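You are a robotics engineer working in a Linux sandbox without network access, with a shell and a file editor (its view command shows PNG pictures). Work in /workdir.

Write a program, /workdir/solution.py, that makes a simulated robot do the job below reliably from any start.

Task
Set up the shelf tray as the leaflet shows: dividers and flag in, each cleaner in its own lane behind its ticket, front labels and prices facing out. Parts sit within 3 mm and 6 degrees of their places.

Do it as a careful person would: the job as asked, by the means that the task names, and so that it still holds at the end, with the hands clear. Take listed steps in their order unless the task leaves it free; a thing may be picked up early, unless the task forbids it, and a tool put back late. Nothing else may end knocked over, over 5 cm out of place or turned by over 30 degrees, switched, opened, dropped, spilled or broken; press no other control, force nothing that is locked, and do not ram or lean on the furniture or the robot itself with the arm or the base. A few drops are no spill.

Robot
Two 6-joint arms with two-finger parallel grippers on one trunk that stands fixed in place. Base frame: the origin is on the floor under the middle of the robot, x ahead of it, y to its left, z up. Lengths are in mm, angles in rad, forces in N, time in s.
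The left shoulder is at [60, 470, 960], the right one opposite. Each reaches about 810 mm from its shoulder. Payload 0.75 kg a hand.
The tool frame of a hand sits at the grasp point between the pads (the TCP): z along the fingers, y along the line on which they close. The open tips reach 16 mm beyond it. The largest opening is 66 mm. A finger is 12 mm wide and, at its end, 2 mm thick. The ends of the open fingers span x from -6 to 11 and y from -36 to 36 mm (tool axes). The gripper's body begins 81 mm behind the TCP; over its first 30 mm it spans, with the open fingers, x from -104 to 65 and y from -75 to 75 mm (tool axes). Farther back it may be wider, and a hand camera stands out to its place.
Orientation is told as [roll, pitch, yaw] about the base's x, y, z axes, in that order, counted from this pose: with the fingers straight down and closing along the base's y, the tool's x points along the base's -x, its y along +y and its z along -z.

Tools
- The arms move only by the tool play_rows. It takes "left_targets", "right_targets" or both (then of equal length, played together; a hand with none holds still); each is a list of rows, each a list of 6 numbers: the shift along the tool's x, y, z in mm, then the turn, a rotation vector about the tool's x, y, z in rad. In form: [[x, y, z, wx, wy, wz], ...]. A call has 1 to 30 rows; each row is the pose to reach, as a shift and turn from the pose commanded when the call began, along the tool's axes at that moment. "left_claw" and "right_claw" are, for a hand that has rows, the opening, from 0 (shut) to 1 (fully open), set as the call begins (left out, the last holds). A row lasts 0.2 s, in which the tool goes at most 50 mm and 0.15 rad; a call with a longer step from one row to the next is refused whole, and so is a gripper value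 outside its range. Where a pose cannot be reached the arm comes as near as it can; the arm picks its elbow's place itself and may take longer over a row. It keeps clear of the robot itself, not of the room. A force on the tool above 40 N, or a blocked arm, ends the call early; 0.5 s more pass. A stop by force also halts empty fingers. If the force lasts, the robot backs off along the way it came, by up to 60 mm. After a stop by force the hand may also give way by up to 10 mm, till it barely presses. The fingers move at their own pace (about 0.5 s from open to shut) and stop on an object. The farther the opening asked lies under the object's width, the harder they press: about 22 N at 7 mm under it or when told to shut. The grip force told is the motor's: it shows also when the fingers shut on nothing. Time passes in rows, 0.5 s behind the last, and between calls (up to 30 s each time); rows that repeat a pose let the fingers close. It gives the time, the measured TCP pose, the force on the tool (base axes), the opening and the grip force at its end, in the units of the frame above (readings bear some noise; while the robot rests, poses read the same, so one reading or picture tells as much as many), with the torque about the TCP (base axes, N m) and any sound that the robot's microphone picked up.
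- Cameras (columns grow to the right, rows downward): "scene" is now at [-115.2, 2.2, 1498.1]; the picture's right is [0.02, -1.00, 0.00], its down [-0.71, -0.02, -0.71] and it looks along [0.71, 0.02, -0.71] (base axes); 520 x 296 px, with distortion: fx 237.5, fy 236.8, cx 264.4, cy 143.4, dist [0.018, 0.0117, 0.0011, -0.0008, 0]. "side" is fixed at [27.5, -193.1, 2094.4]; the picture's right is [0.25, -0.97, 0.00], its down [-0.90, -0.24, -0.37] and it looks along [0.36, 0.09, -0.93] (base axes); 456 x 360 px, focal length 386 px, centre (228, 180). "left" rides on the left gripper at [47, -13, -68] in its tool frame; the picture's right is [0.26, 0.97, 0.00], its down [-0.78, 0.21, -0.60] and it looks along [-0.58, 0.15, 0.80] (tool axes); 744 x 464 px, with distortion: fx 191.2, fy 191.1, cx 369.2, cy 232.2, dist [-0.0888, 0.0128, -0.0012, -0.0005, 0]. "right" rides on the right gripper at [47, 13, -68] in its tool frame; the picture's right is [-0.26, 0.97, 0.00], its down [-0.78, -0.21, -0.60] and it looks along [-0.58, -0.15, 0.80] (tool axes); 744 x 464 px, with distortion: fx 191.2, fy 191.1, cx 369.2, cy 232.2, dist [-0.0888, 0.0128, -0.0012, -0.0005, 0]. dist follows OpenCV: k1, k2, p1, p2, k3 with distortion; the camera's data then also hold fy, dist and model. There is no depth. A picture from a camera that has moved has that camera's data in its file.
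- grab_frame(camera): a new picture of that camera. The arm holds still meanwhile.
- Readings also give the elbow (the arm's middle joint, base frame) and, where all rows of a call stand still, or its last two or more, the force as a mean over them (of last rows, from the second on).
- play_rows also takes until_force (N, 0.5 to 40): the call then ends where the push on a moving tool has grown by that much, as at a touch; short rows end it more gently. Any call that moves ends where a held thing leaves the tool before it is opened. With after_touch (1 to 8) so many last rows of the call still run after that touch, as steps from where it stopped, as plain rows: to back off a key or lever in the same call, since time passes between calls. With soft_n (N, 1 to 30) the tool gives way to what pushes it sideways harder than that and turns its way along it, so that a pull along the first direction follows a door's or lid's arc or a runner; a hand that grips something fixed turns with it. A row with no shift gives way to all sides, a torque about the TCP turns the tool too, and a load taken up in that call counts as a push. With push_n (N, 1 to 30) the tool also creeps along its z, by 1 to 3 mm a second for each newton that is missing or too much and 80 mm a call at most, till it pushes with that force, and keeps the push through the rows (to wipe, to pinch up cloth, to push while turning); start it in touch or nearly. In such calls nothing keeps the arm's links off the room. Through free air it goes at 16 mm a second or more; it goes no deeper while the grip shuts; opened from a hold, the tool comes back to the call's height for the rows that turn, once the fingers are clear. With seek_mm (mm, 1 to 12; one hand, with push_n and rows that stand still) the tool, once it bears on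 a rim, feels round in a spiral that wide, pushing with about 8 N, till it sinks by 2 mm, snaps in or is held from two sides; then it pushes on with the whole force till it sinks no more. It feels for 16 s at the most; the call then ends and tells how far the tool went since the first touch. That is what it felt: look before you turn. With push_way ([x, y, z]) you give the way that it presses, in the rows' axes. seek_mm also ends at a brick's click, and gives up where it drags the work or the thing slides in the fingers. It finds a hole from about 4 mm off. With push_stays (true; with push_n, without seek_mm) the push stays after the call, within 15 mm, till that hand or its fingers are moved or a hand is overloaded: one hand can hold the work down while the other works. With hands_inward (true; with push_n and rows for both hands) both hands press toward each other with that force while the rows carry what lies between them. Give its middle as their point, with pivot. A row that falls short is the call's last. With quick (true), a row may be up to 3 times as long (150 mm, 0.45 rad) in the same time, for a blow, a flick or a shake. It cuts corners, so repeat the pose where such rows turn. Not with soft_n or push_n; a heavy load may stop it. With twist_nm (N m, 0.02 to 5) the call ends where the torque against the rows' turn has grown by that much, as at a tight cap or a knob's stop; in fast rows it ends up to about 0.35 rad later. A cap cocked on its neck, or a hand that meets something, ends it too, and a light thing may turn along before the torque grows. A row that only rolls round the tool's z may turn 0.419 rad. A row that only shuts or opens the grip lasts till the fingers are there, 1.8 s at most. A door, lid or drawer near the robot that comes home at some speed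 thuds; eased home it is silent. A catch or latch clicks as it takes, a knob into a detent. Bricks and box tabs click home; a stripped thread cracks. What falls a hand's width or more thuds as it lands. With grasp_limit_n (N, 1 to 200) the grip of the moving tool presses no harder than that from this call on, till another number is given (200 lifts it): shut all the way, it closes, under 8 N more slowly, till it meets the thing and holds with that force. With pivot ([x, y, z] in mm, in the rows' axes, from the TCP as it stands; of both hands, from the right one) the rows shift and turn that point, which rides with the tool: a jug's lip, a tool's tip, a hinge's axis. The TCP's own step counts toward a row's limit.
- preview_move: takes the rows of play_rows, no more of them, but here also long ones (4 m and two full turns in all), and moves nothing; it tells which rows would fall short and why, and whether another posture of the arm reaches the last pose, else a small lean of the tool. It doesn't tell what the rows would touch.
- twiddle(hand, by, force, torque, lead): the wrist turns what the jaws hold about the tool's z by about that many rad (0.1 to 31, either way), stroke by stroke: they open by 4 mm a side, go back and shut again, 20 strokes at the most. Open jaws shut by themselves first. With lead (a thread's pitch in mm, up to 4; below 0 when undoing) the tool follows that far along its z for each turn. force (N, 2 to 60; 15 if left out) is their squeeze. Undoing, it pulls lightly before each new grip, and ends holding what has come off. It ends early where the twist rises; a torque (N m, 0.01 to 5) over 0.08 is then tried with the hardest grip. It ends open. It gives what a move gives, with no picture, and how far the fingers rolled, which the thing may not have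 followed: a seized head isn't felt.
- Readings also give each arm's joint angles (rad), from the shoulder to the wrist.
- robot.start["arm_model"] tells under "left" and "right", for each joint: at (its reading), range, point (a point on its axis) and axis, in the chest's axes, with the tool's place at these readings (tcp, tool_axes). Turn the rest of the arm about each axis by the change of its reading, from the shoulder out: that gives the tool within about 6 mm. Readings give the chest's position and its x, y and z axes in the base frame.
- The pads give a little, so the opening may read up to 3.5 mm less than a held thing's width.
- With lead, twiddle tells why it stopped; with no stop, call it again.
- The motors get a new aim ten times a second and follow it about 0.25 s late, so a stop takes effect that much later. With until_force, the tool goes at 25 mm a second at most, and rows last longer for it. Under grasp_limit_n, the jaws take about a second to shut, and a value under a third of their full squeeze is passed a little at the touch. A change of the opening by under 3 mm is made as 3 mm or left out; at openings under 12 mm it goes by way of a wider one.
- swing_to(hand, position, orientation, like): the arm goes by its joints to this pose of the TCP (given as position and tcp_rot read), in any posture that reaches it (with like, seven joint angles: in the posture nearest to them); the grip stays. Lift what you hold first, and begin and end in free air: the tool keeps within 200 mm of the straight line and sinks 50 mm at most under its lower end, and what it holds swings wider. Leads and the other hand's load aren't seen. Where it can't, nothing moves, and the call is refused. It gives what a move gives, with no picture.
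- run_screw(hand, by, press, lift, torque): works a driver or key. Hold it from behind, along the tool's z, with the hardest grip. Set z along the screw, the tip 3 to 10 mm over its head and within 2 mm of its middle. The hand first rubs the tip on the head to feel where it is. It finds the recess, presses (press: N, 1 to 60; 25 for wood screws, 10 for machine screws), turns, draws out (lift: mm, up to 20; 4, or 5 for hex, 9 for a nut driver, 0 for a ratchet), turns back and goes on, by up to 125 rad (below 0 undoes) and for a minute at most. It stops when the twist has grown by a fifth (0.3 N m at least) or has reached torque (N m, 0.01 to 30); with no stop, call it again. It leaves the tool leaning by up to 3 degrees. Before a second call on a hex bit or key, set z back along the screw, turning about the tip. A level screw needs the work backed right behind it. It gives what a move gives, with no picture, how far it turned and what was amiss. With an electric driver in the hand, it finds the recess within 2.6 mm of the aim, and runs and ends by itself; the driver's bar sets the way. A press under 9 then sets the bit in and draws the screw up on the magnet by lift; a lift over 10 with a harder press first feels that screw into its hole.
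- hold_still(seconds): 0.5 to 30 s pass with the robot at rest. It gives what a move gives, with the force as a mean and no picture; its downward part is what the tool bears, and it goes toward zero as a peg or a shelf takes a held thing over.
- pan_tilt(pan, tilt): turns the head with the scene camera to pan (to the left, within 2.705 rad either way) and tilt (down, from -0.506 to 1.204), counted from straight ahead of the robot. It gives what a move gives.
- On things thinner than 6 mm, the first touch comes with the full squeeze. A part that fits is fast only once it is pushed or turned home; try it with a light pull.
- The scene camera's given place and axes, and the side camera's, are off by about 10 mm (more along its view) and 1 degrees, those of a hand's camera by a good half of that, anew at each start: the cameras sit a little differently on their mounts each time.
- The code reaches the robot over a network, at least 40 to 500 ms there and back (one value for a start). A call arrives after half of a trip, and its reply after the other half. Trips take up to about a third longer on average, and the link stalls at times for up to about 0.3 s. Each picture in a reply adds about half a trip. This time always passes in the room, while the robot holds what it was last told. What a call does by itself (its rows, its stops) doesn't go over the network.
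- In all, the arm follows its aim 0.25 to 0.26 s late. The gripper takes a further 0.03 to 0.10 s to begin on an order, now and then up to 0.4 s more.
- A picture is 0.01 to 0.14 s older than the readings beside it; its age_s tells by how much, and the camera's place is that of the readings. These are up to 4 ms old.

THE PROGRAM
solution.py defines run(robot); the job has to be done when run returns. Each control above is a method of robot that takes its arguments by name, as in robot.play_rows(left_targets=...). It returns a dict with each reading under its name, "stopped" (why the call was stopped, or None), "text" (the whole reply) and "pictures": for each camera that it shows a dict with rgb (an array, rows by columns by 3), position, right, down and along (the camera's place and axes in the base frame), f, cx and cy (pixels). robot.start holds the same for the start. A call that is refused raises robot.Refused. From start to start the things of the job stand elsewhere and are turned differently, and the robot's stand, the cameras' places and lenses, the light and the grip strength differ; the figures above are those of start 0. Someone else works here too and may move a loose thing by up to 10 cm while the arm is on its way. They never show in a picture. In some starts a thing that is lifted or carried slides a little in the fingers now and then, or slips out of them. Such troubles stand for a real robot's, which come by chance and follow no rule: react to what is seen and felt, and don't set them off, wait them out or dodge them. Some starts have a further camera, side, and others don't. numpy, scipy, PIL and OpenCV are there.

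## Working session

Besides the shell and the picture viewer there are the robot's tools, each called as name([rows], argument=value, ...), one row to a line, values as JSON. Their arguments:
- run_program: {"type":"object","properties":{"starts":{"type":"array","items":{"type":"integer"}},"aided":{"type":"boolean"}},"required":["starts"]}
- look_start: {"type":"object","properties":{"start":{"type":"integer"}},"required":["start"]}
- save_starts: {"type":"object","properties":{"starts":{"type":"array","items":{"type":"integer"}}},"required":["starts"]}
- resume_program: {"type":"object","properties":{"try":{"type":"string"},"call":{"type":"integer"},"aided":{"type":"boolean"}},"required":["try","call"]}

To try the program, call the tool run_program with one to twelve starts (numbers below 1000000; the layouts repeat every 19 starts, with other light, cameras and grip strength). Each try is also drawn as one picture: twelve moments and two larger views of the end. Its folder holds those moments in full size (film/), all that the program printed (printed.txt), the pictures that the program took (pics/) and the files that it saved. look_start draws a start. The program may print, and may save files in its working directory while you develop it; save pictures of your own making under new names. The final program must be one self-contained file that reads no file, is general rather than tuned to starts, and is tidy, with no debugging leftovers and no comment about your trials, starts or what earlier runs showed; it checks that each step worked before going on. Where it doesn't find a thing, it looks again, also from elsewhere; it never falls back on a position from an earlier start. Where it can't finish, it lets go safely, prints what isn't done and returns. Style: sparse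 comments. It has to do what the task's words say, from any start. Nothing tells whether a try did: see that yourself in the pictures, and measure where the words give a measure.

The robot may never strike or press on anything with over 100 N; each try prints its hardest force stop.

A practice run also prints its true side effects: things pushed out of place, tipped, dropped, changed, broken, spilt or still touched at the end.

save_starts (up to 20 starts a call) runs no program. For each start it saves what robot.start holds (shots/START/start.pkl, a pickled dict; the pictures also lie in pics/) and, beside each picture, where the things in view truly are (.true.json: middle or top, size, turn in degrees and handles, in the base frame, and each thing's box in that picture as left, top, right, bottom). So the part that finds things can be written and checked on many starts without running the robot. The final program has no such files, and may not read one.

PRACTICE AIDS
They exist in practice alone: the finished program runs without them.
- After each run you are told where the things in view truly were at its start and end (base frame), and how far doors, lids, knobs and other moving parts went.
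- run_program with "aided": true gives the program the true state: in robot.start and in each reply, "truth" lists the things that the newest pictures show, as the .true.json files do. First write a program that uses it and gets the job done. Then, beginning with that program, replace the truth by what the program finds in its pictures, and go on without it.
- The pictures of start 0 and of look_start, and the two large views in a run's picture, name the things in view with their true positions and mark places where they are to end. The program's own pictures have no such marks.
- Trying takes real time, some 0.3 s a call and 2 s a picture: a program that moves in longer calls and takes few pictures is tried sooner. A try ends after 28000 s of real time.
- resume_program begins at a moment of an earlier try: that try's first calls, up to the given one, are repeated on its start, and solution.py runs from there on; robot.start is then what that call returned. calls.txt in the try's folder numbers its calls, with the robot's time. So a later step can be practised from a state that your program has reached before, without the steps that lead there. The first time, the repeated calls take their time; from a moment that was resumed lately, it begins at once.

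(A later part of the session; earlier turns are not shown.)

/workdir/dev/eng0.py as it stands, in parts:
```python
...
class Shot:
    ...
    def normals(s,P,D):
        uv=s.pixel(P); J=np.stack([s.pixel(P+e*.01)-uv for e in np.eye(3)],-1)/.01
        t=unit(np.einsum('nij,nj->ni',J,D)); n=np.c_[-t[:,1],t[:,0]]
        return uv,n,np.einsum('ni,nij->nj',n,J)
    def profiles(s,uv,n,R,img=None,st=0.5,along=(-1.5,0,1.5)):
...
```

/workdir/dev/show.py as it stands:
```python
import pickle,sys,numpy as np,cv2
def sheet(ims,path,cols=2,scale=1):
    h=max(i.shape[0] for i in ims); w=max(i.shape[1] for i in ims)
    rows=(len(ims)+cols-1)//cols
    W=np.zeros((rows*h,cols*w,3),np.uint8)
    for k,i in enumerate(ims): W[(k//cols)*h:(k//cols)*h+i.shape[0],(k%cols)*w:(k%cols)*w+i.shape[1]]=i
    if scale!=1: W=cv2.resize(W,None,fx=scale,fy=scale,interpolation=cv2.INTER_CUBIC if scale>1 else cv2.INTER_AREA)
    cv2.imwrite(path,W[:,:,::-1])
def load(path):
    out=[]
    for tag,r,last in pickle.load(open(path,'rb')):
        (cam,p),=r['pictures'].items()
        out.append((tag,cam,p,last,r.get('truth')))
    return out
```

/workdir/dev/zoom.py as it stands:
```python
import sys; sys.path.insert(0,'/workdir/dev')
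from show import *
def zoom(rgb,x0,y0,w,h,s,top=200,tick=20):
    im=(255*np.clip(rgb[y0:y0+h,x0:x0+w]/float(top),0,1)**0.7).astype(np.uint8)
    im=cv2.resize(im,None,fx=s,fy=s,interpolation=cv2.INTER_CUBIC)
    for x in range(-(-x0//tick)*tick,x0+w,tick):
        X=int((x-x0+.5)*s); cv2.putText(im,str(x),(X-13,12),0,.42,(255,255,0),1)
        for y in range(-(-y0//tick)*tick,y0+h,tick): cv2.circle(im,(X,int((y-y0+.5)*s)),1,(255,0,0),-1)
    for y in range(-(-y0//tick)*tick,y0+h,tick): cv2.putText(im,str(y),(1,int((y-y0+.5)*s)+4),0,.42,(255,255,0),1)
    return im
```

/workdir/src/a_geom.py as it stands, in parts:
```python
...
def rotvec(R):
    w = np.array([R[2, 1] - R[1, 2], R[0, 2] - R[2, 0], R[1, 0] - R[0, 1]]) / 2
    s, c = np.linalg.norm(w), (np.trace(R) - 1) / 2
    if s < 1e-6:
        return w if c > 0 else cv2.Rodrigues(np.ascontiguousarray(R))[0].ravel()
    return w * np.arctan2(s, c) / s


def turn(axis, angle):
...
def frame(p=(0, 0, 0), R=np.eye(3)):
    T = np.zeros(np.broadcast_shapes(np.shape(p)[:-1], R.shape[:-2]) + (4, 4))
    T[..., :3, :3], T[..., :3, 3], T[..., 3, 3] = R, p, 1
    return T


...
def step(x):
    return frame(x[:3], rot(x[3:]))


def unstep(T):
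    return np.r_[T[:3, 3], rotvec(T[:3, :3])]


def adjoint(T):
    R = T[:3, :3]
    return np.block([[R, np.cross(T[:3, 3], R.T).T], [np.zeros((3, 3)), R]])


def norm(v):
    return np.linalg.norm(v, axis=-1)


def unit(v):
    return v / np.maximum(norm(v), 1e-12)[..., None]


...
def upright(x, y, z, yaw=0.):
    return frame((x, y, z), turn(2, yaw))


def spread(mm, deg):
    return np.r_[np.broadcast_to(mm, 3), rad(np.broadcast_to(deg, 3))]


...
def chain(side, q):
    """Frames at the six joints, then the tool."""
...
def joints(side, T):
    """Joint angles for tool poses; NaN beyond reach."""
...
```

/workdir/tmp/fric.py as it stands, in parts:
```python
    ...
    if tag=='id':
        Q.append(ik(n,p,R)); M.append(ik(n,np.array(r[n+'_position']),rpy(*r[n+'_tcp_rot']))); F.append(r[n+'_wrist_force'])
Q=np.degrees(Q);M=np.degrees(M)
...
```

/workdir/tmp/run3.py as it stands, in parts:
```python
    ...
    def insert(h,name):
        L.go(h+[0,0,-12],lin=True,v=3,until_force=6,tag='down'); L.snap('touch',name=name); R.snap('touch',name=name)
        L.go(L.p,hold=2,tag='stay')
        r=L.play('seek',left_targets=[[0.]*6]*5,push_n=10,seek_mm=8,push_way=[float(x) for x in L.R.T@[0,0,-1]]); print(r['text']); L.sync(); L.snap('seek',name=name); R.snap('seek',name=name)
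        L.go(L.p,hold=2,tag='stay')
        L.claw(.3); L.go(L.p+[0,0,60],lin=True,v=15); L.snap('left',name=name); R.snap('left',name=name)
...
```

```bash
cd /workdir; cat > src/d_filter.py <<'E'


# ---------------------------------------------------------------- filter

class Belief:
    """Joint covariance of the small errors of all nodes."""

    def __init__(self):
        self.P, self.nodes = np.zeros((0, 0)), []

    def add(self, node, sd):
        n = len(self.P)
        self.P = np.pad(self.P, (0, len(sd)))
        self.P[n:, n:] = np.diag(np.square(sd))
        self.nodes.append(node)
        return slice(n, len(self.P))

    def save(self):
        return [node.state for node in self.nodes]

    def load(self, states, change=None):
        for node, state in zip(self.nodes, states):
            node.state = state
            if change is not None:
                node.nudge(change[node.part])

    def absorb(self, J, H, b):
        """Takes in a measurement of J x with information H and gradient b."""
        G = self.P @ J.T @ inv(np.eye(len(J)) + H @ J @ self.P @ J.T)
        self.load(self.save(), G @ b)
        self.P = self.P - G @ H @ J @ self.P
        self.P = (self.P + self.P.T) / 2


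class Node:
    """A frame with an uncertain pose on its parent."""

    def __init__(self, belief, parent, T, sd):
        self.belief, self.parent, self.state = belief, parent, T
        self.part = belief.add(self, sd)

    def pose(self):
        return self.parent.pose() @ self.state if self.parent else self.state

    def jacobian(self):
        J = self.parent.jacobian() if self.parent else np.zeros((6, len(self.belief.P)))
        J[:, self.part] += adjoint(self.pose())
        return J

    def against(self, other):
        """Jacobian of this node's pose relative to another, in its own axes."""
        return adjoint(inv(self.pose())) @ (self.jacobian() - (other.jacobian() if other else 0))

    def doubt(self, other):
        J = self.against(other)
        return J @ self.belief.P @ J.T

    def nudge(self, x):
        self.state = self.state @ step(x)

    def loosen(self, sd, about=(0, 0, 0)):
        A = adjoint(frame(about)) * sd
        self.belief.P[self.part, self.part] += A @ A.T

    def reset(self, parent, T, sd):
        self.parent, self.state = parent, T
        self.belief.P[self.part] = self.belief.P[:, self.part] = 0
        self.loosen(sd)

    def pass_to(self, parent):
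        A = np.eye(len(self.belief.P))
        A[self.part] = self.against(parent)
        self.belief.P = A @ self.belief.P @ A.T
        self.state, self.parent = (inv(parent.pose()) if parent else np.eye(4)) @ self.pose(), parent

    def pin(self, T, sd):
        """Takes in that the pose on the parent is T, to within sd."""
        H = np.diag(1 / np.square(sd))
        self.belief.absorb(self.against(self.parent), H, H @ unstep(inv(self.state) @ T))


class Body(Node):
    def __init__(self, belief, name, shape, parent=None, T=np.eye(4), sd=np.zeros(6)):
        super().__init__(belief, parent, T, sd)
        self.name, self.shape = name, shape
E
cat > src/e_vision.py <<'E'


# ---------------------------------------------------------------- pictures

OPPONENT = np.array([[.33, .34, .33], [.8, -.8, 0], [.4, .4, -.8]], np.float32).T


def tone(rgb):
    """Log brightness and two chromaticities."""
    v = rgb @ OPPONENT
    level = v[..., :1] + 14
    return np.concatenate([np.log(level), v[..., 1:] / level], -1)


def unlike(seen, wanted):
    d = seen - wanted
    width = .075 + .22 * norm(wanted[..., 1:])
    return np.sqrt((d[..., 0] / .42) ** 2 + (d[..., 1] ** 2 + d[..., 2] ** 2) / width ** 2)


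def told_pose(picture):
    U, _, V = np.linalg.svd(np.array([picture['right'], picture['down'], picture['along']], float).T)
    return frame(picture['position'], U @ V)


class Shot:
    def __init__(self, picture, camera, bodies):
        rgb = cv2.GaussianBlur(np.asarray(picture['rgb'], np.float32), (0, 0), .6)
        few = rgb[::4, ::4].reshape(-1, 3)
        level = few.mean(1)
        pale = few[(level >= np.percentile(level, 70)) & (np.ptp(few, axis=1) < .3 * level) & (few.max(1) < 250)]
        self.rgb = rgb * (130 / np.median(pale if len(pale) > 200 else few + 1, 0)).astype(np.float32)
        self.camera, self.bodies = camera, bodies
        self.f = np.array([picture['f'], picture.get('fy', picture['f'])], float)
        self.centre = np.array([picture['cx'], picture['cy']], float)
        self.dist = np.array(picture.get('dist', np.zeros(5)), float)
        self.size = np.array(rgb.shape[1::-1])

    def pixel(self, P, T=None):
        C = put(inv(self.camera.pose() if T is None else T), P)
        z = np.maximum(C[..., 2], 1e-3)
        x, y = np.clip(C[..., 0] / z, -5, 5), np.clip(C[..., 1] / z, -5, 5)
        r = x * x + y * y
        k1, k2, p1, p2, k3 = self.dist
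        d = 1 + r * (k1 + r * (k2 + r * k3))
        uv = np.stack([x * d + 2 * p1 * x * y + p2 * (r + 2 * x * x), y * d + p1 * (r + 2 * y * y) + 2 * p2 * x * y], -1)
        return np.where(((C[..., 2] > 5) & (r < 16))[..., None], uv * self.f + self.centre, -1e3)

    def inside(self, uv, margin=4):
        return ((uv > margin) & (uv < self.size - 1 - margin)).all(-1)

    def read(self, uv, image=None):
        uv = uv.astype(np.float32)
        return cv2.remap(self.rgb if image is None else image, uv[..., 0], uv[..., 1], cv2.INTER_LINEAR,
                         borderMode=cv2.BORDER_REPLICATE)

    def cast(self, P):
        """What the rays through the points P meet first: depth, index of the body, colour."""
        eye = self.camera.pose()[:3, 3]
        rays = unit(P - eye)
        depth, hit, colour = np.full(len(P), np.inf), np.full(len(P), -1), np.tile(np.array(TABLE, float), (len(P), 1))
        for n, body in enumerate(self.bodies):
            T = body.pose()
            t, piece = body.shape.cast(put(inv(T), eye), rays @ T[:3, :3])
            first = t < depth
            depth[first], hit[first], colour[first] = t[first], n, body.shape.colours[piece[first]]
        return depth, hit, colour


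class Outline:
    """Points on the visible outlines of some bodies, with what is expected on either side."""

    def __init__(self, shot, bodies, pitch, most=500):
        eye, parts = shot.camera.pose()[:3, 3], []
        for body in bodies:
            T = body.pose()
            local = put(inv(T), eye)
            k, A, B, out = body.shape.outline(local)
            run = np.r_[0, np.cumsum(norm(unit(A - local) - unit(B - local)) * shot.f[0] / pitch)]
            at = np.arange(.5, run[-1])
            i = np.searchsorted(run, at) - 1
            t = ((at - run[i]) / (run[i + 1] - run[i]))[:, None]
            parts.append((put(T, A[i] + t * (B - A)[i]), out[i] @ T[:3, :3].T, body.shape.colours[body.shape.owner[k[i]]],
                          np.full(len(i), shot.bodies.index(body)), k[i], t))
        self.P, self.out, self.colour, self.body, self.edge, self.t = map(np.concatenate, zip(*parts))
        self.uv = shot.pixel(self.P)
        self.keep(shot.inside(self.uv) & np.isfinite(self.colour[:, 0]))
        J = np.stack([shot.pixel(self.P + .01 * e) - self.uv for e in np.eye(3)], -1) * 100
        along = unit(np.einsum('nij,nj->ni', J, np.cross(self.P - eye, self.out)))
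        self.normal = along[:, ::-1] * [-1, 1]
        self.normal *= np.sign(np.einsum('ni,nij,nj->n', self.normal, J, self.out))[:, None]
        self.gain = np.einsum('ni,nij->nj', self.normal, J)
        aside = self.out * (1.3 / np.maximum(norm(self.gain), .05))[:, None]
        depth, hit, colour = (a.reshape(3, len(aside), *a.shape[1:])
                              for a in shot.cast(np.vstack([self.P - aside, self.P + aside, self.P + 3 * aside])))
        same = (hit == self.body) & (colour == self.colour).all(2)
        front = depth < norm(self.P - eye) - 5 * norm(aside) - 1
        covered = front[1] | front[2] & (hit[2] != self.body) | np.isnan(colour[1, :, 0])
        self.contrast = unlike(tone(np.nan_to_num(colour[1])), tone(self.colour))
        self.keep(same[0] & ~same[1] & ~covered)
        self.keep(np.unique(np.linspace(0, len(self.P) - 1, min(most, len(self.P))).astype(int)))

    def keep(self, which):
        self.__dict__ = {name: value[which] for name, value in self.__dict__.items()}

    def rows(self, T):
        """Outward shift of each point, in pixels, for a small step of the frame T."""
        g = self.gain @ T[:3, :3]
        return np.hstack([g, np.cross(put(inv(T), self.P), g)])

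    def evidence(self, shot, reach):
        """Offsets across the outline; edge strength at each, and how well the colours there agree."""
        d = np.arange(-reach, reach + .25, .5)
        line = self.uv[:, None] + d[:, None] * self.normal[:, None]
        side = (self.normal[:, ::-1] * [-1.3, 1.3])[:, None]
        profile = (shot.read(line) + shot.read(line + side) + shot.read(line - side)) / 3
        strength = 2 * norm(gaussian_filter1d(profile @ OPPONENT, 1.3, axis=1, order=1))
        D = np.pad(unlike(tone(profile), tone(self.colour)[:, None]), ((0, 0), (3, 3)), 'edge')
        inner, outer = D[:, :-6], D[:, 6:]
        return d, strength, np.exp(-inner ** 2 / 5) * np.clip(.4 + .7 * (outer - inner), 0, 1)

    def match(self, shot, width):
        """Offset of the likeliest edge near each point, and the trust in it."""
        d, G, gate = self.evidence(shot, 2 * width + 3)
        worth = np.tanh(G / 6) ** 2 * gate
        peak = (G[:, 1:-1] >= G[:, :-2]) & (G[:, 1:-1] > G[:, 2:])
        score = (worth * G ** .3 * np.exp(-.5 * (d / (1.5 * width + .5)) ** 2))[:, 1:-1] * peak
        i, k = np.arange(len(G)), score.argmax(1) + 1
        a, b, c = G[i, k - 1], G[i, k], G[i, k + 1]
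        return d[k] + .5 * np.clip(.5 * (a - c) / np.minimum(a - 2 * b + c, -1e-6), -1, 1), worth[i, k] * peak[i, k - 1]


def sweep(d, S, J, tries=1200):
    """Cross-entropy search for the x, standard normal beforehand, that maximises the mean of S_i(J_i x)."""
    mean, L, best = np.zeros(J.shape[1]), np.eye(J.shape[1]), np.zeros(J.shape[1])
    rows = np.arange(len(S)) * S.shape[1]
    for _ in range(8):
        w = max(np.sqrt(((J @ L) ** 2).sum(1).mean()) / 2.5, 1.2)
        wide = gaussian_filter1d(maximum_filter1d(S, int(w) * 2 + 1, axis=1), w * .7, axis=1)
        wide[:, 0] = wide[:, -1] = wide.mean(1)
        X = mean + RNG.standard_normal((tries, len(mean))) @ L.T
        X[0] = best
        k = np.clip(((X @ J.T).astype(np.float32) - d[0]) * 2 + .5, 0, len(d) - 1).astype(np.int32)
        top = X[np.argsort(.003 * (X ** 2).sum(1) - wide.ravel()[k + rows].mean(1))[:tries // 25]]
        best, mean, L = top[0], top.mean(0), np.linalg.cholesky(1.3 * np.cov(top.T) + .03 * L @ L.T)
        if w == 1.2:
            break
    return mean


def fit(shot, node, bodies=None, need=.45, fewest=14):
    """Fits the outlines of bodies by moving node. Returns how well they match; None if too little of them is in view.

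    The filter takes the result in only if the match is as good as needed.
    """
    belief, bodies = node.belief, bodies or [node]
    before, J = belief.save(), node.against(shot.camera)
    L = np.linalg.cholesky(J @ belief.P @ J.T + np.diag(spread(.01, .005) ** 2))
    G, x = belief.P @ J.T @ inv(L).T, np.zeros(6)
    scale = 1.
    for stage in ('sweep', 'sweep', 1.5, 1., .7):
        belief.load(before, G @ x)
        outline = Outline(shot, bodies, 3, 260 if stage == 'sweep' else 600)
        if len(outline.P) < fewest:
            belief.load(before)
            return None
        A = outline.rows(node.pose()) @ L
        if stage == 'sweep':
            blur = np.percentile(norm(A), 90) * scale
            if blur > 1.2:
                d, strength, gate = outline.evidence(shot, min(70, int(3 * blur) + 4))
                x = x + scale * sweep(d, np.tanh(strength / 8) * gate, A * scale)
            scale = min(.35, 4 / blur * scale)
            continue
        r, trust = outline.match(shot, stage)
        e = np.zeros(6)
        for _ in range(3):
            w = trust / (1 + ((r - A @ e) / (.6 * stage)) ** 2) ** 2 / (.5 + (.35 * norm(outline.gain)) ** 2)
            H = (A.T * w) @ A
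            e = np.linalg.solve(H + np.eye(6), A.T @ (w * r) - x)
        x = x + e
    expected = np.clip(outline.contrast - .5, .15, 1)
    quality = float((expected * np.minimum(1, 1.6 * trust) * (np.abs(r - A @ e) < 1)).sum() / (expected.sum() + 2))
    pull = H @ x + A.T @ (w * (r - A @ e))
    floor = inv(L) @ adjoint(frame(put(inv(node.pose()), outline.P.mean(0)))) * spread(.25, .12)
    belief.load(before)
    if quality >= need and x @ x < 45:
        soften = inv(np.eye(6) + H @ floor @ floor.T)
        belief.absorb(inv(L) @ J, soften @ H, soften @ pull)
        return quality
    return min(quality, need - .01)
E
cat > dev/lab.py <<'E'
import sys,os,pickle,json,glob,time
sys.path.insert(0,'/workdir/dev')
for _f in sorted(glob.glob('/workdir/src/[a-z]_*.py')): exec(compile(open(_f).read(),_f,'exec'))
from show import sheet,load
np.set_printoptions(precision=2,suppress=True,linewidth=180)
def canvas(shot,S=2): return cv2.resize((255*np.clip(shot.rgb/230.,0,1)**.8).astype(np.uint8),None,fx=S,fy=S,interpolation=cv2.INTER_CUBIC)
def dots(im,uv,col,S=2,r=14):
    for p in uv: cv2.circle(im,(int((p[0]+.5)*S*16-8),int((p[1]+.5)*S*16-8)),r,col,-1,cv2.LINE_AA,4)
    return im
def overlay(shot,bodies,S=2,im=None,pitch=3):
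    im=canvas(shot,S) if im is None else im
    o=Outline(shot,bodies,pitch,5000)
    if len(o.P):
        r,t=o.match(shot,.7); g=(np.abs(r)<1)&(t>.3); dots(im,o.uv[g],(0,255,0),S); dots(im,o.uv[~g],(255,0,0),S)
    return im
def tool_of(r,side):
    a=r[side+'_tcp_rot']; return frame(r[side+'_position'],turn(2,a[2])@turn(1,a[1])@turn(0,a[0])@DOWN)
def true_pose(t): return upright(*t['centre'][:2],t['foot_top_z'][0],rad(t['yaw']+90))
E
cat > tmp/t.py <<'E'
exec(open('dev/lab.py').read())
for side in ('left','right'):
    M=[]
    for i in range(19):
        st=pickle.load(open(f'shots/{i}/start.pkl','rb')); M.append(inv(tool_of(st,side))@told_pose(st['pictures'][side]))
    np.set_printoptions(precision=4); print(np.mean(M,0),np.std(M,0).max(0)); print(rotvec(np.mean(M,0)[:3,:3]))
    T=tool_of(st,side); q=joints(side,T); print(q,st[side+'_joint angles'],chain(side,q)[-1]-T)
print(st['pictures']['left']['position'],st['pictures']['left']['right'],st['pictures']['left'].keys())
L=load('runs/005_start5/log.pkl')
from zoom import zoom
sheet([zoom(L[i][2]['rgb'],200,40,340,260,2,140,1000) for i in (11,13,14,16)],'tmp/a.png',2)
E
python3 tmp/t.py
```

```text
[[  0.2562  -0.7756  -0.5769  47.5262]
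 [  0.9666   0.2056   0.1528 -12.6489]
 [  0.0001  -0.5968   0.8024 -67.9889]
 [  0.       0.       0.       1.    ]] [0.001  0.001  0.0012 0.3141]
[-0.5439 -0.4186  1.264 ]
[0.7313 0.0379 1.4444 0.0019 1.6884 0.7273] [-0.731, 0.037, 0.0, 1.445, -0.003, 1.688, -0.728] [[ 0. -0. -0.  0.]
 [-0.  0. -0.  0.]
 [ 0. -0. -0. -0.]
 [ 0.  0.  0.  0.]]
[[ -0.2557  -0.7757  -0.577   47.6795]
 [  0.9668  -0.2053  -0.1525  12.6147]
 [ -0.0002  -0.5968   0.8024 -67.7363]
 [  0.       0.       0.       1.    ]] [0.0011 0.0009 0.0012 1.0723]
[-0.4485 -0.5823  1.759 ]
[-0.7694  0.0364  1.4477 -0.0023  1.6845 -0.7654] [-0.77, 0.038, 0.0, 1.447, -0.002, 1.686, -0.768] [[-0. -0. -0.  0.]
 [-0. -0.  0.  0.]
 [ 0.  0.  0.  0.]
 [ 0.  0.  0.  0.]]
[ 285.1  701.5 1153.6] [-0.2593  0.9658 -0.0109] dict_keys(['position', 'right', 'down', 'along', 'f', 'cx', 'cy', 'fy', 'dist', 'model', 'age_s', 'rgb'])
```

View /workdir/tmp/a.png

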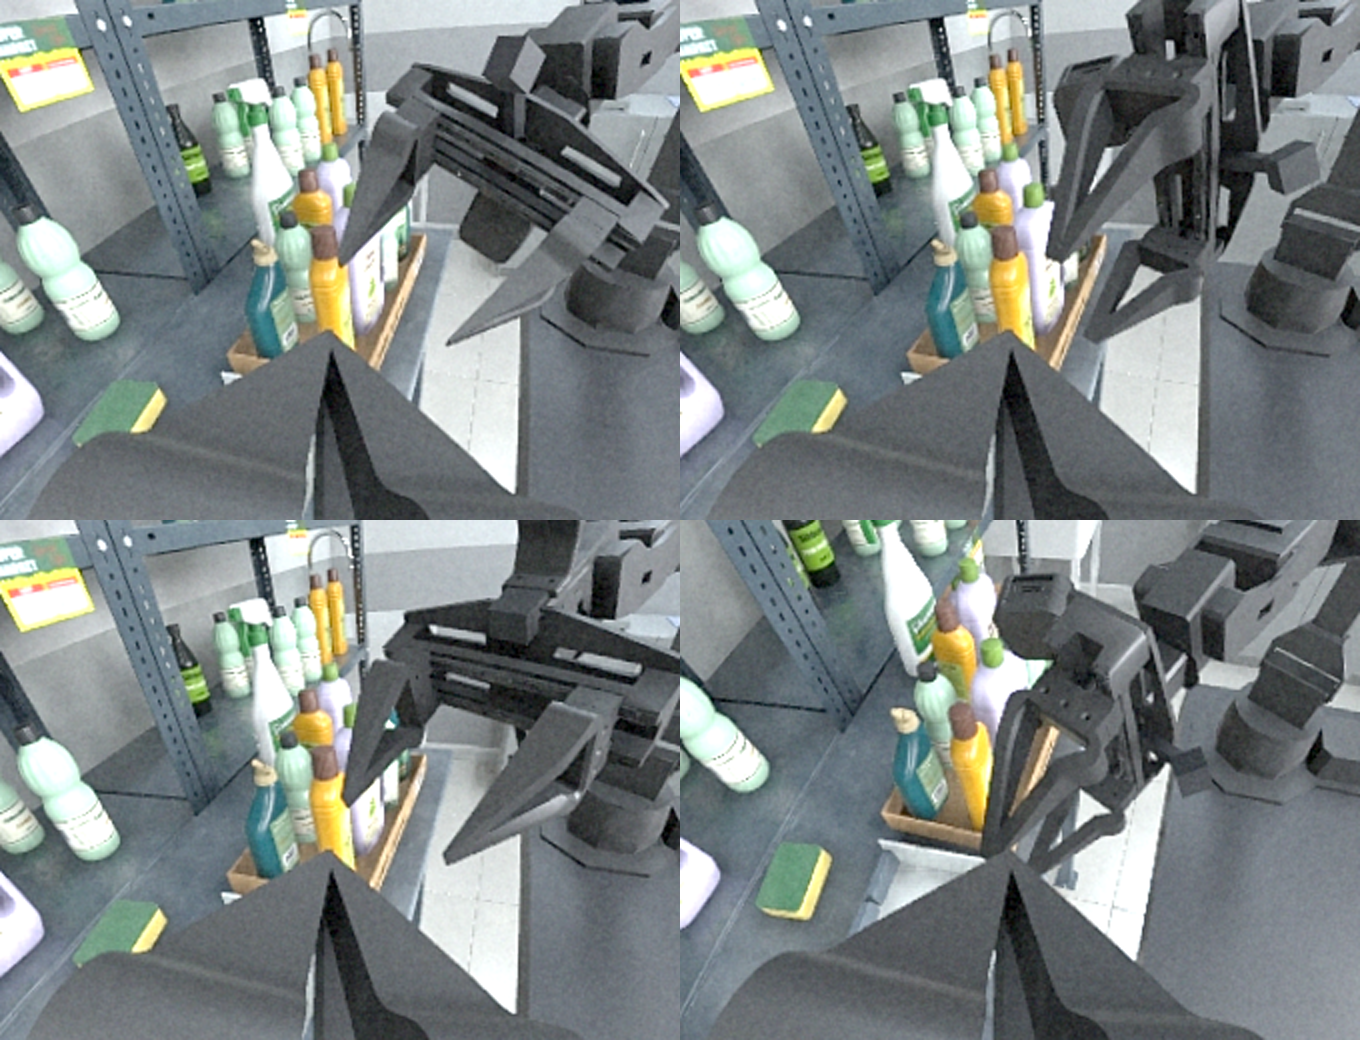

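```bash
cd /workdir && ls && wc -l src/*.py dev/*.py
```

```text
dev
pics
runs
shots
solution.py
src
start0
tmp
  138 src/a_geom.py
   95 src/b_solid.py
   85 src/d_filter.py
  191 src/e_vision.py
   40 dev/base0.py
   57 dev/base1.py
  103 dev/eng0.py
   34 dev/fing1.py
   59 dev/fing2.py
   30 dev/kin0.py
   18 dev/lab.py
   55 dev/sfm.py
   14 dev/show.py
   33 dev/tray_ba.py
   42 dev/tray_ba2.py
   40 dev/tray_ba3.py
   10 dev/zoom.py
 1044 total
```

```bash
cd /workdir && cat src/a_geom.py src/b_solid.py
```

```text
"""Sets up the shelf tray: dividers, tickets, flag, then the back and the front row of cleaners.

All poses live in one Kalman filter, together with the errors of the arms and camera mounts. Pictures feed it
through edge fits of solid models; the free hand watches while the other one sets a thing down.
"""
import base64
import itertools
import zlib

import cv2
import numpy as np
from scipy.ndimage import gaussian_filter1d, maximum_filter1d
from scipy.spatial import ConvexHull

rad = np.radians
UP = np.array([0., 0., 1.])
RNG = np.random.default_rng(1)


# ---------------------------------------------------------------- geometry

def rot(v):
    return cv2.Rodrigues(np.asarray(v, float))[0]


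def rotvec(R):
    w = np.array([R[2, 1] - R[1, 2], R[0, 2] - R[2, 0], R[1, 0] - R[0, 1]]) / 2
    s, c = np.linalg.norm(w), (np.trace(R) - 1) / 2
    if s < 1e-6:
        return w if c > 0 else cv2.Rodrigues(np.ascontiguousarray(R))[0].ravel()
    return w * np.arctan2(s, c) / s


def turn(axis, angle):
    i, j = (axis + 1) % 3, (axis + 2) % 3
    R = np.zeros(np.shape(angle) + (3, 3))
    R[..., axis, axis] = 1
    R[..., i, i] = R[..., j, j] = np.cos(angle)
    R[..., j, i] = np.sin(angle)
    R[..., i, j] = -np.sin(angle)
    return R


def frame(p=(0, 0, 0), R=np.eye(3)):
    T = np.zeros(np.broadcast_shapes(np.shape(p)[:-1], R.shape[:-2]) + (4, 4))
    T[..., :3, :3], T[..., :3, 3], T[..., 3, 3] = R, p, 1
    return T


def inv(T):
    return np.linalg.inv(T)


def put(T, P):
    P = np.asarray(P, float)
    return P @ np.swapaxes(T[..., :3, :3], -1, -2) + (T[..., :3, 3] if P.ndim == 1 else T[..., None, :3, 3])


def step(x):
    return frame(x[:3], rot(x[3:]))


def unstep(T):
    return np.r_[T[:3, 3], rotvec(T[:3, :3])]


def adjoint(T):
    R = T[:3, :3]
    return np.block([[R, np.cross(T[:3, 3], R.T).T], [np.zeros((3, 3)), R]])


def norm(v):
    return np.linalg.norm(v, axis=-1)


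def unit(v):
    return v / np.maximum(norm(v), 1e-12)[..., None]


def wrap(a):
    return (a + np.pi) % (2 * np.pi) - np.pi


def heading(T):
    return np.arctan2(T[1, 0] - T[0, 1], T[0, 0] + T[1, 1])


def lean(T):
    return np.arccos(np.clip(T[2, 2], -1, 1))


def upright(x, y, z, yaw=0.):
    return frame((x, y, z), turn(2, yaw))


def spread(mm, deg):
    return np.r_[np.broadcast_to(mm, 3), rad(np.broadcast_to(deg, 3))]


# ---------------------------------------------------------------- arm kinematics

SHOULDER = {'left': np.array([60., 470, 960]), 'right': np.array([60., -470, 960])}
AXES = (2, 1, 1, 2, 1, 2)
LINKS = np.array([[0, 0, 0], [59.55, 0, 300], [0, 0, 300], [0, 0, 0], [0, 0, 0], [0, 0, 199.8]])
Q_LOW, Q_HIGH = np.array([-2.6, -1.5, .40, -2.7, .22, -2.95]), np.array([2.6, 1.15, 2.8, 2.7, 2.12, 2.95])
DOWN = np.diag([-1., 1, -1])


def chain(side, q):
    """Frames at the six joints, then the tool."""
    T, out = frame(SHOULDER[side]), []
    for k, (axis, link) in enumerate(zip(AXES, LINKS)):
        T = T @ frame(R=turn(axis, q[..., k]))
        out.append(T)
        T = T @ frame(link)
    return out + [T]


def joints(side, T):
    """Joint angles for tool poses; NaN beyond reach."""
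    w = T[..., :3, 3] - T[..., :3, 2] * LINKS[5, 2] - SHOULDER[side]
    upper, fore, crank = norm(LINKS[1]), LINKS[2, 2], np.arctan2(LINKS[1, 0], LINKS[1, 2])
    c = (norm(w) ** 2 - upper ** 2 - fore ** 2) / (2 * upper * fore)
    bend = np.arccos(np.where(np.abs(c) <= 1, c, np.nan))
    yaw = np.arctan2(w[..., 1], w[..., 0])
    rise = np.arctan2(norm(w[..., :2]), w[..., 2]) - np.arctan2(fore * np.sin(bend), upper + fore * np.cos(bend))
    M = turn(1, -rise - bend) @ turn(2, -yaw) @ T[..., :3, :3]
    return np.stack([yaw, rise - crank, bend + crank, np.arctan2(M[..., 1, 2], M[..., 0, 2]),
                     np.arccos(np.clip(M[..., 2, 2], -1, 1)), np.arctan2(M[..., 2, 1], -M[..., 2, 0])], -1)


def slack(q):
    """Distance to the nearest joint limit; negative beyond it."""
    return np.nan_to_num(np.minimum(q - Q_LOW, Q_HIGH - q).min(-1), nan=-1)


def attitude(azimuth, tilt, roll=0.):
    return turn(2, azimuth) @ turn(1, -tilt) @ DOWN @ turn(2, roll)


# ---------------------------------------------------------------- solids

class Shape:
    """Union of convex pieces, each given as (corner points, colour)."""

    def __init__(self, pieces):
        self.corners = np.vstack([p for p, _ in pieces]).astype(float)
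        self.colours = np.array([c for _, c in pieces], float)
        self.low, self.high = self.corners.min(0), self.corners.max(0)
        self.middle, self.radius = (self.low + self.high) / 2, norm(self.high - self.low) / 2
        self.pieces, ends, faces, owner, first = [], [], [], [], 0
        for n, (points, _) in enumerate(pieces):
            hull = ConvexHull(points)
            E = hull.equations
            i, k = np.nonzero(hull.neighbors > np.arange(len(E))[:, None])
            j = hull.neighbors[i, k]
            bent = (E[i, :3] * E[j, :3]).sum(1) < 1 - 1e-7
            i, j, k = i[bent], j[bent], k[bent]
            ends.append(first + np.c_[hull.simplices[i, (k + 1) % 3], hull.simplices[i, (k + 2) % 3]])
            faces.append(np.stack([E[i], E[j]], 1))
            owner.append(np.full(len(i), n))
            self.pieces.append((np.unique(E.round(5), axis=0), hull.min_bound, hull.max_bound))
            first += len(points)
        self.ends, self.faces, self.owner = np.vstack(ends), np.vstack(faces), np.concatenate(owner)

    def outline(self, eye):
        """Edges on the outline of a piece as seen from eye, with their outward directions."""
        front = self.faces[..., :3] @ eye + self.faces[..., 3] > 0
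        k = np.flatnonzero(front[:, 0] != front[:, 1])
        A, B = self.corners[self.ends[k, 0]], self.corners[self.ends[k, 1]]
        out = unit(np.cross(A - eye, B - A))
        return k, A, B, out * np.sign((out * self.faces[k, :, :3].sum(1)).sum(1))[:, None]

    def cast(self, eye, rays):
        """Distance to the first hit of each ray, and the piece that it hits."""
        depth, hit = np.full(len(rays), np.inf), np.full(len(rays), -1)
        slope = 1 / np.where(np.abs(rays) < 1e-9, 1e-9, rays)

        def through(low, high, i):
            a, b = (low - eye) * slope[i], (high - eye) * slope[i]
            return i[np.maximum(a, b).min(1) > np.maximum(np.minimum(a, b).max(1), 0)]

        near = through(self.low, self.high, np.arange(len(rays)))
        for n, (planes, low, high) in enumerate(self.pieces if len(near) else ()):
            i = through(low, high, near)
            if len(i):
                along = rays[i] @ planes[:, :3].T
                t = -(planes[:, :3] @ eye + planes[:, 3]) / np.where(along == 0, 1e-12, along)
                enter = np.where(along < 0, t, 0).max(1)
                ok = (enter < np.where(along >= 0, t, np.inf).min(1)) & (enter < depth[i])
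                depth[i[ok]], hit[i[ok]] = enter[ok], n
        return depth, hit

    def distance(self, P, most):
        """Lower bound on the distance of each point, capped at most."""
        d = np.full(len(P), float(most))
        near = np.flatnonzero(((P > self.low - most) & (P < self.high + most)).all(1))
        Q = P[near]
        for planes, low, high in self.pieces if len(near) else ():
            boxed = norm(np.maximum(np.maximum(low - Q, Q - high), 0))
            i = np.flatnonzero(boxed < most)
            inside = (Q[i] @ planes[:, :3].T + planes[:, 3]).max(1)
            d[near[i]] = np.minimum(d[near[i]], np.where(boxed[i] > 0, np.maximum(inside, boxed[i]), inside))
        return d

    def skin(self, pitch):
        """Points spread over the surface."""
        found, first = [], 0
        for n in range(len(self.pieces)):
            V = self.corners[np.unique(self.ends[self.owner == n])]
            for a, b, c in V[ConvexHull(V).simplices]:
                m = int(max(norm(a - b), norm(b - c), norm(c - a)) / pitch * 2) + 1
                s, t = np.triu_indices(m + 1)
                found.append(a + np.outer(s, b - a) / m + np.outer(m - t, c - a) / m)
        P = np.vstack(found)
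        P = P[np.argsort(-norm(P - self.middle))]
        return P[np.unique(np.floor(P / pitch), axis=0, return_index=True)[1]]


def box(x, y, z, colour):
    return np.array(list(itertools.product(x, y, z)), float), colour


def ring(z, depth, width, y, power, n=32):
    a = np.arange(n) * 2 * np.pi / n
    c, s = np.cos(a), np.sin(a)
    r = (np.abs(c) ** power + np.abs(s) ** power) ** (-1 / power)
    return np.c_[depth * r * c, y + width * r * s, np.full(n, z)]


def loft(rows, colour):
    rings = [ring(*row) for row in rows]
    return [(np.vstack(pair), colour) for pair in zip(rings, rings[1:])]
```

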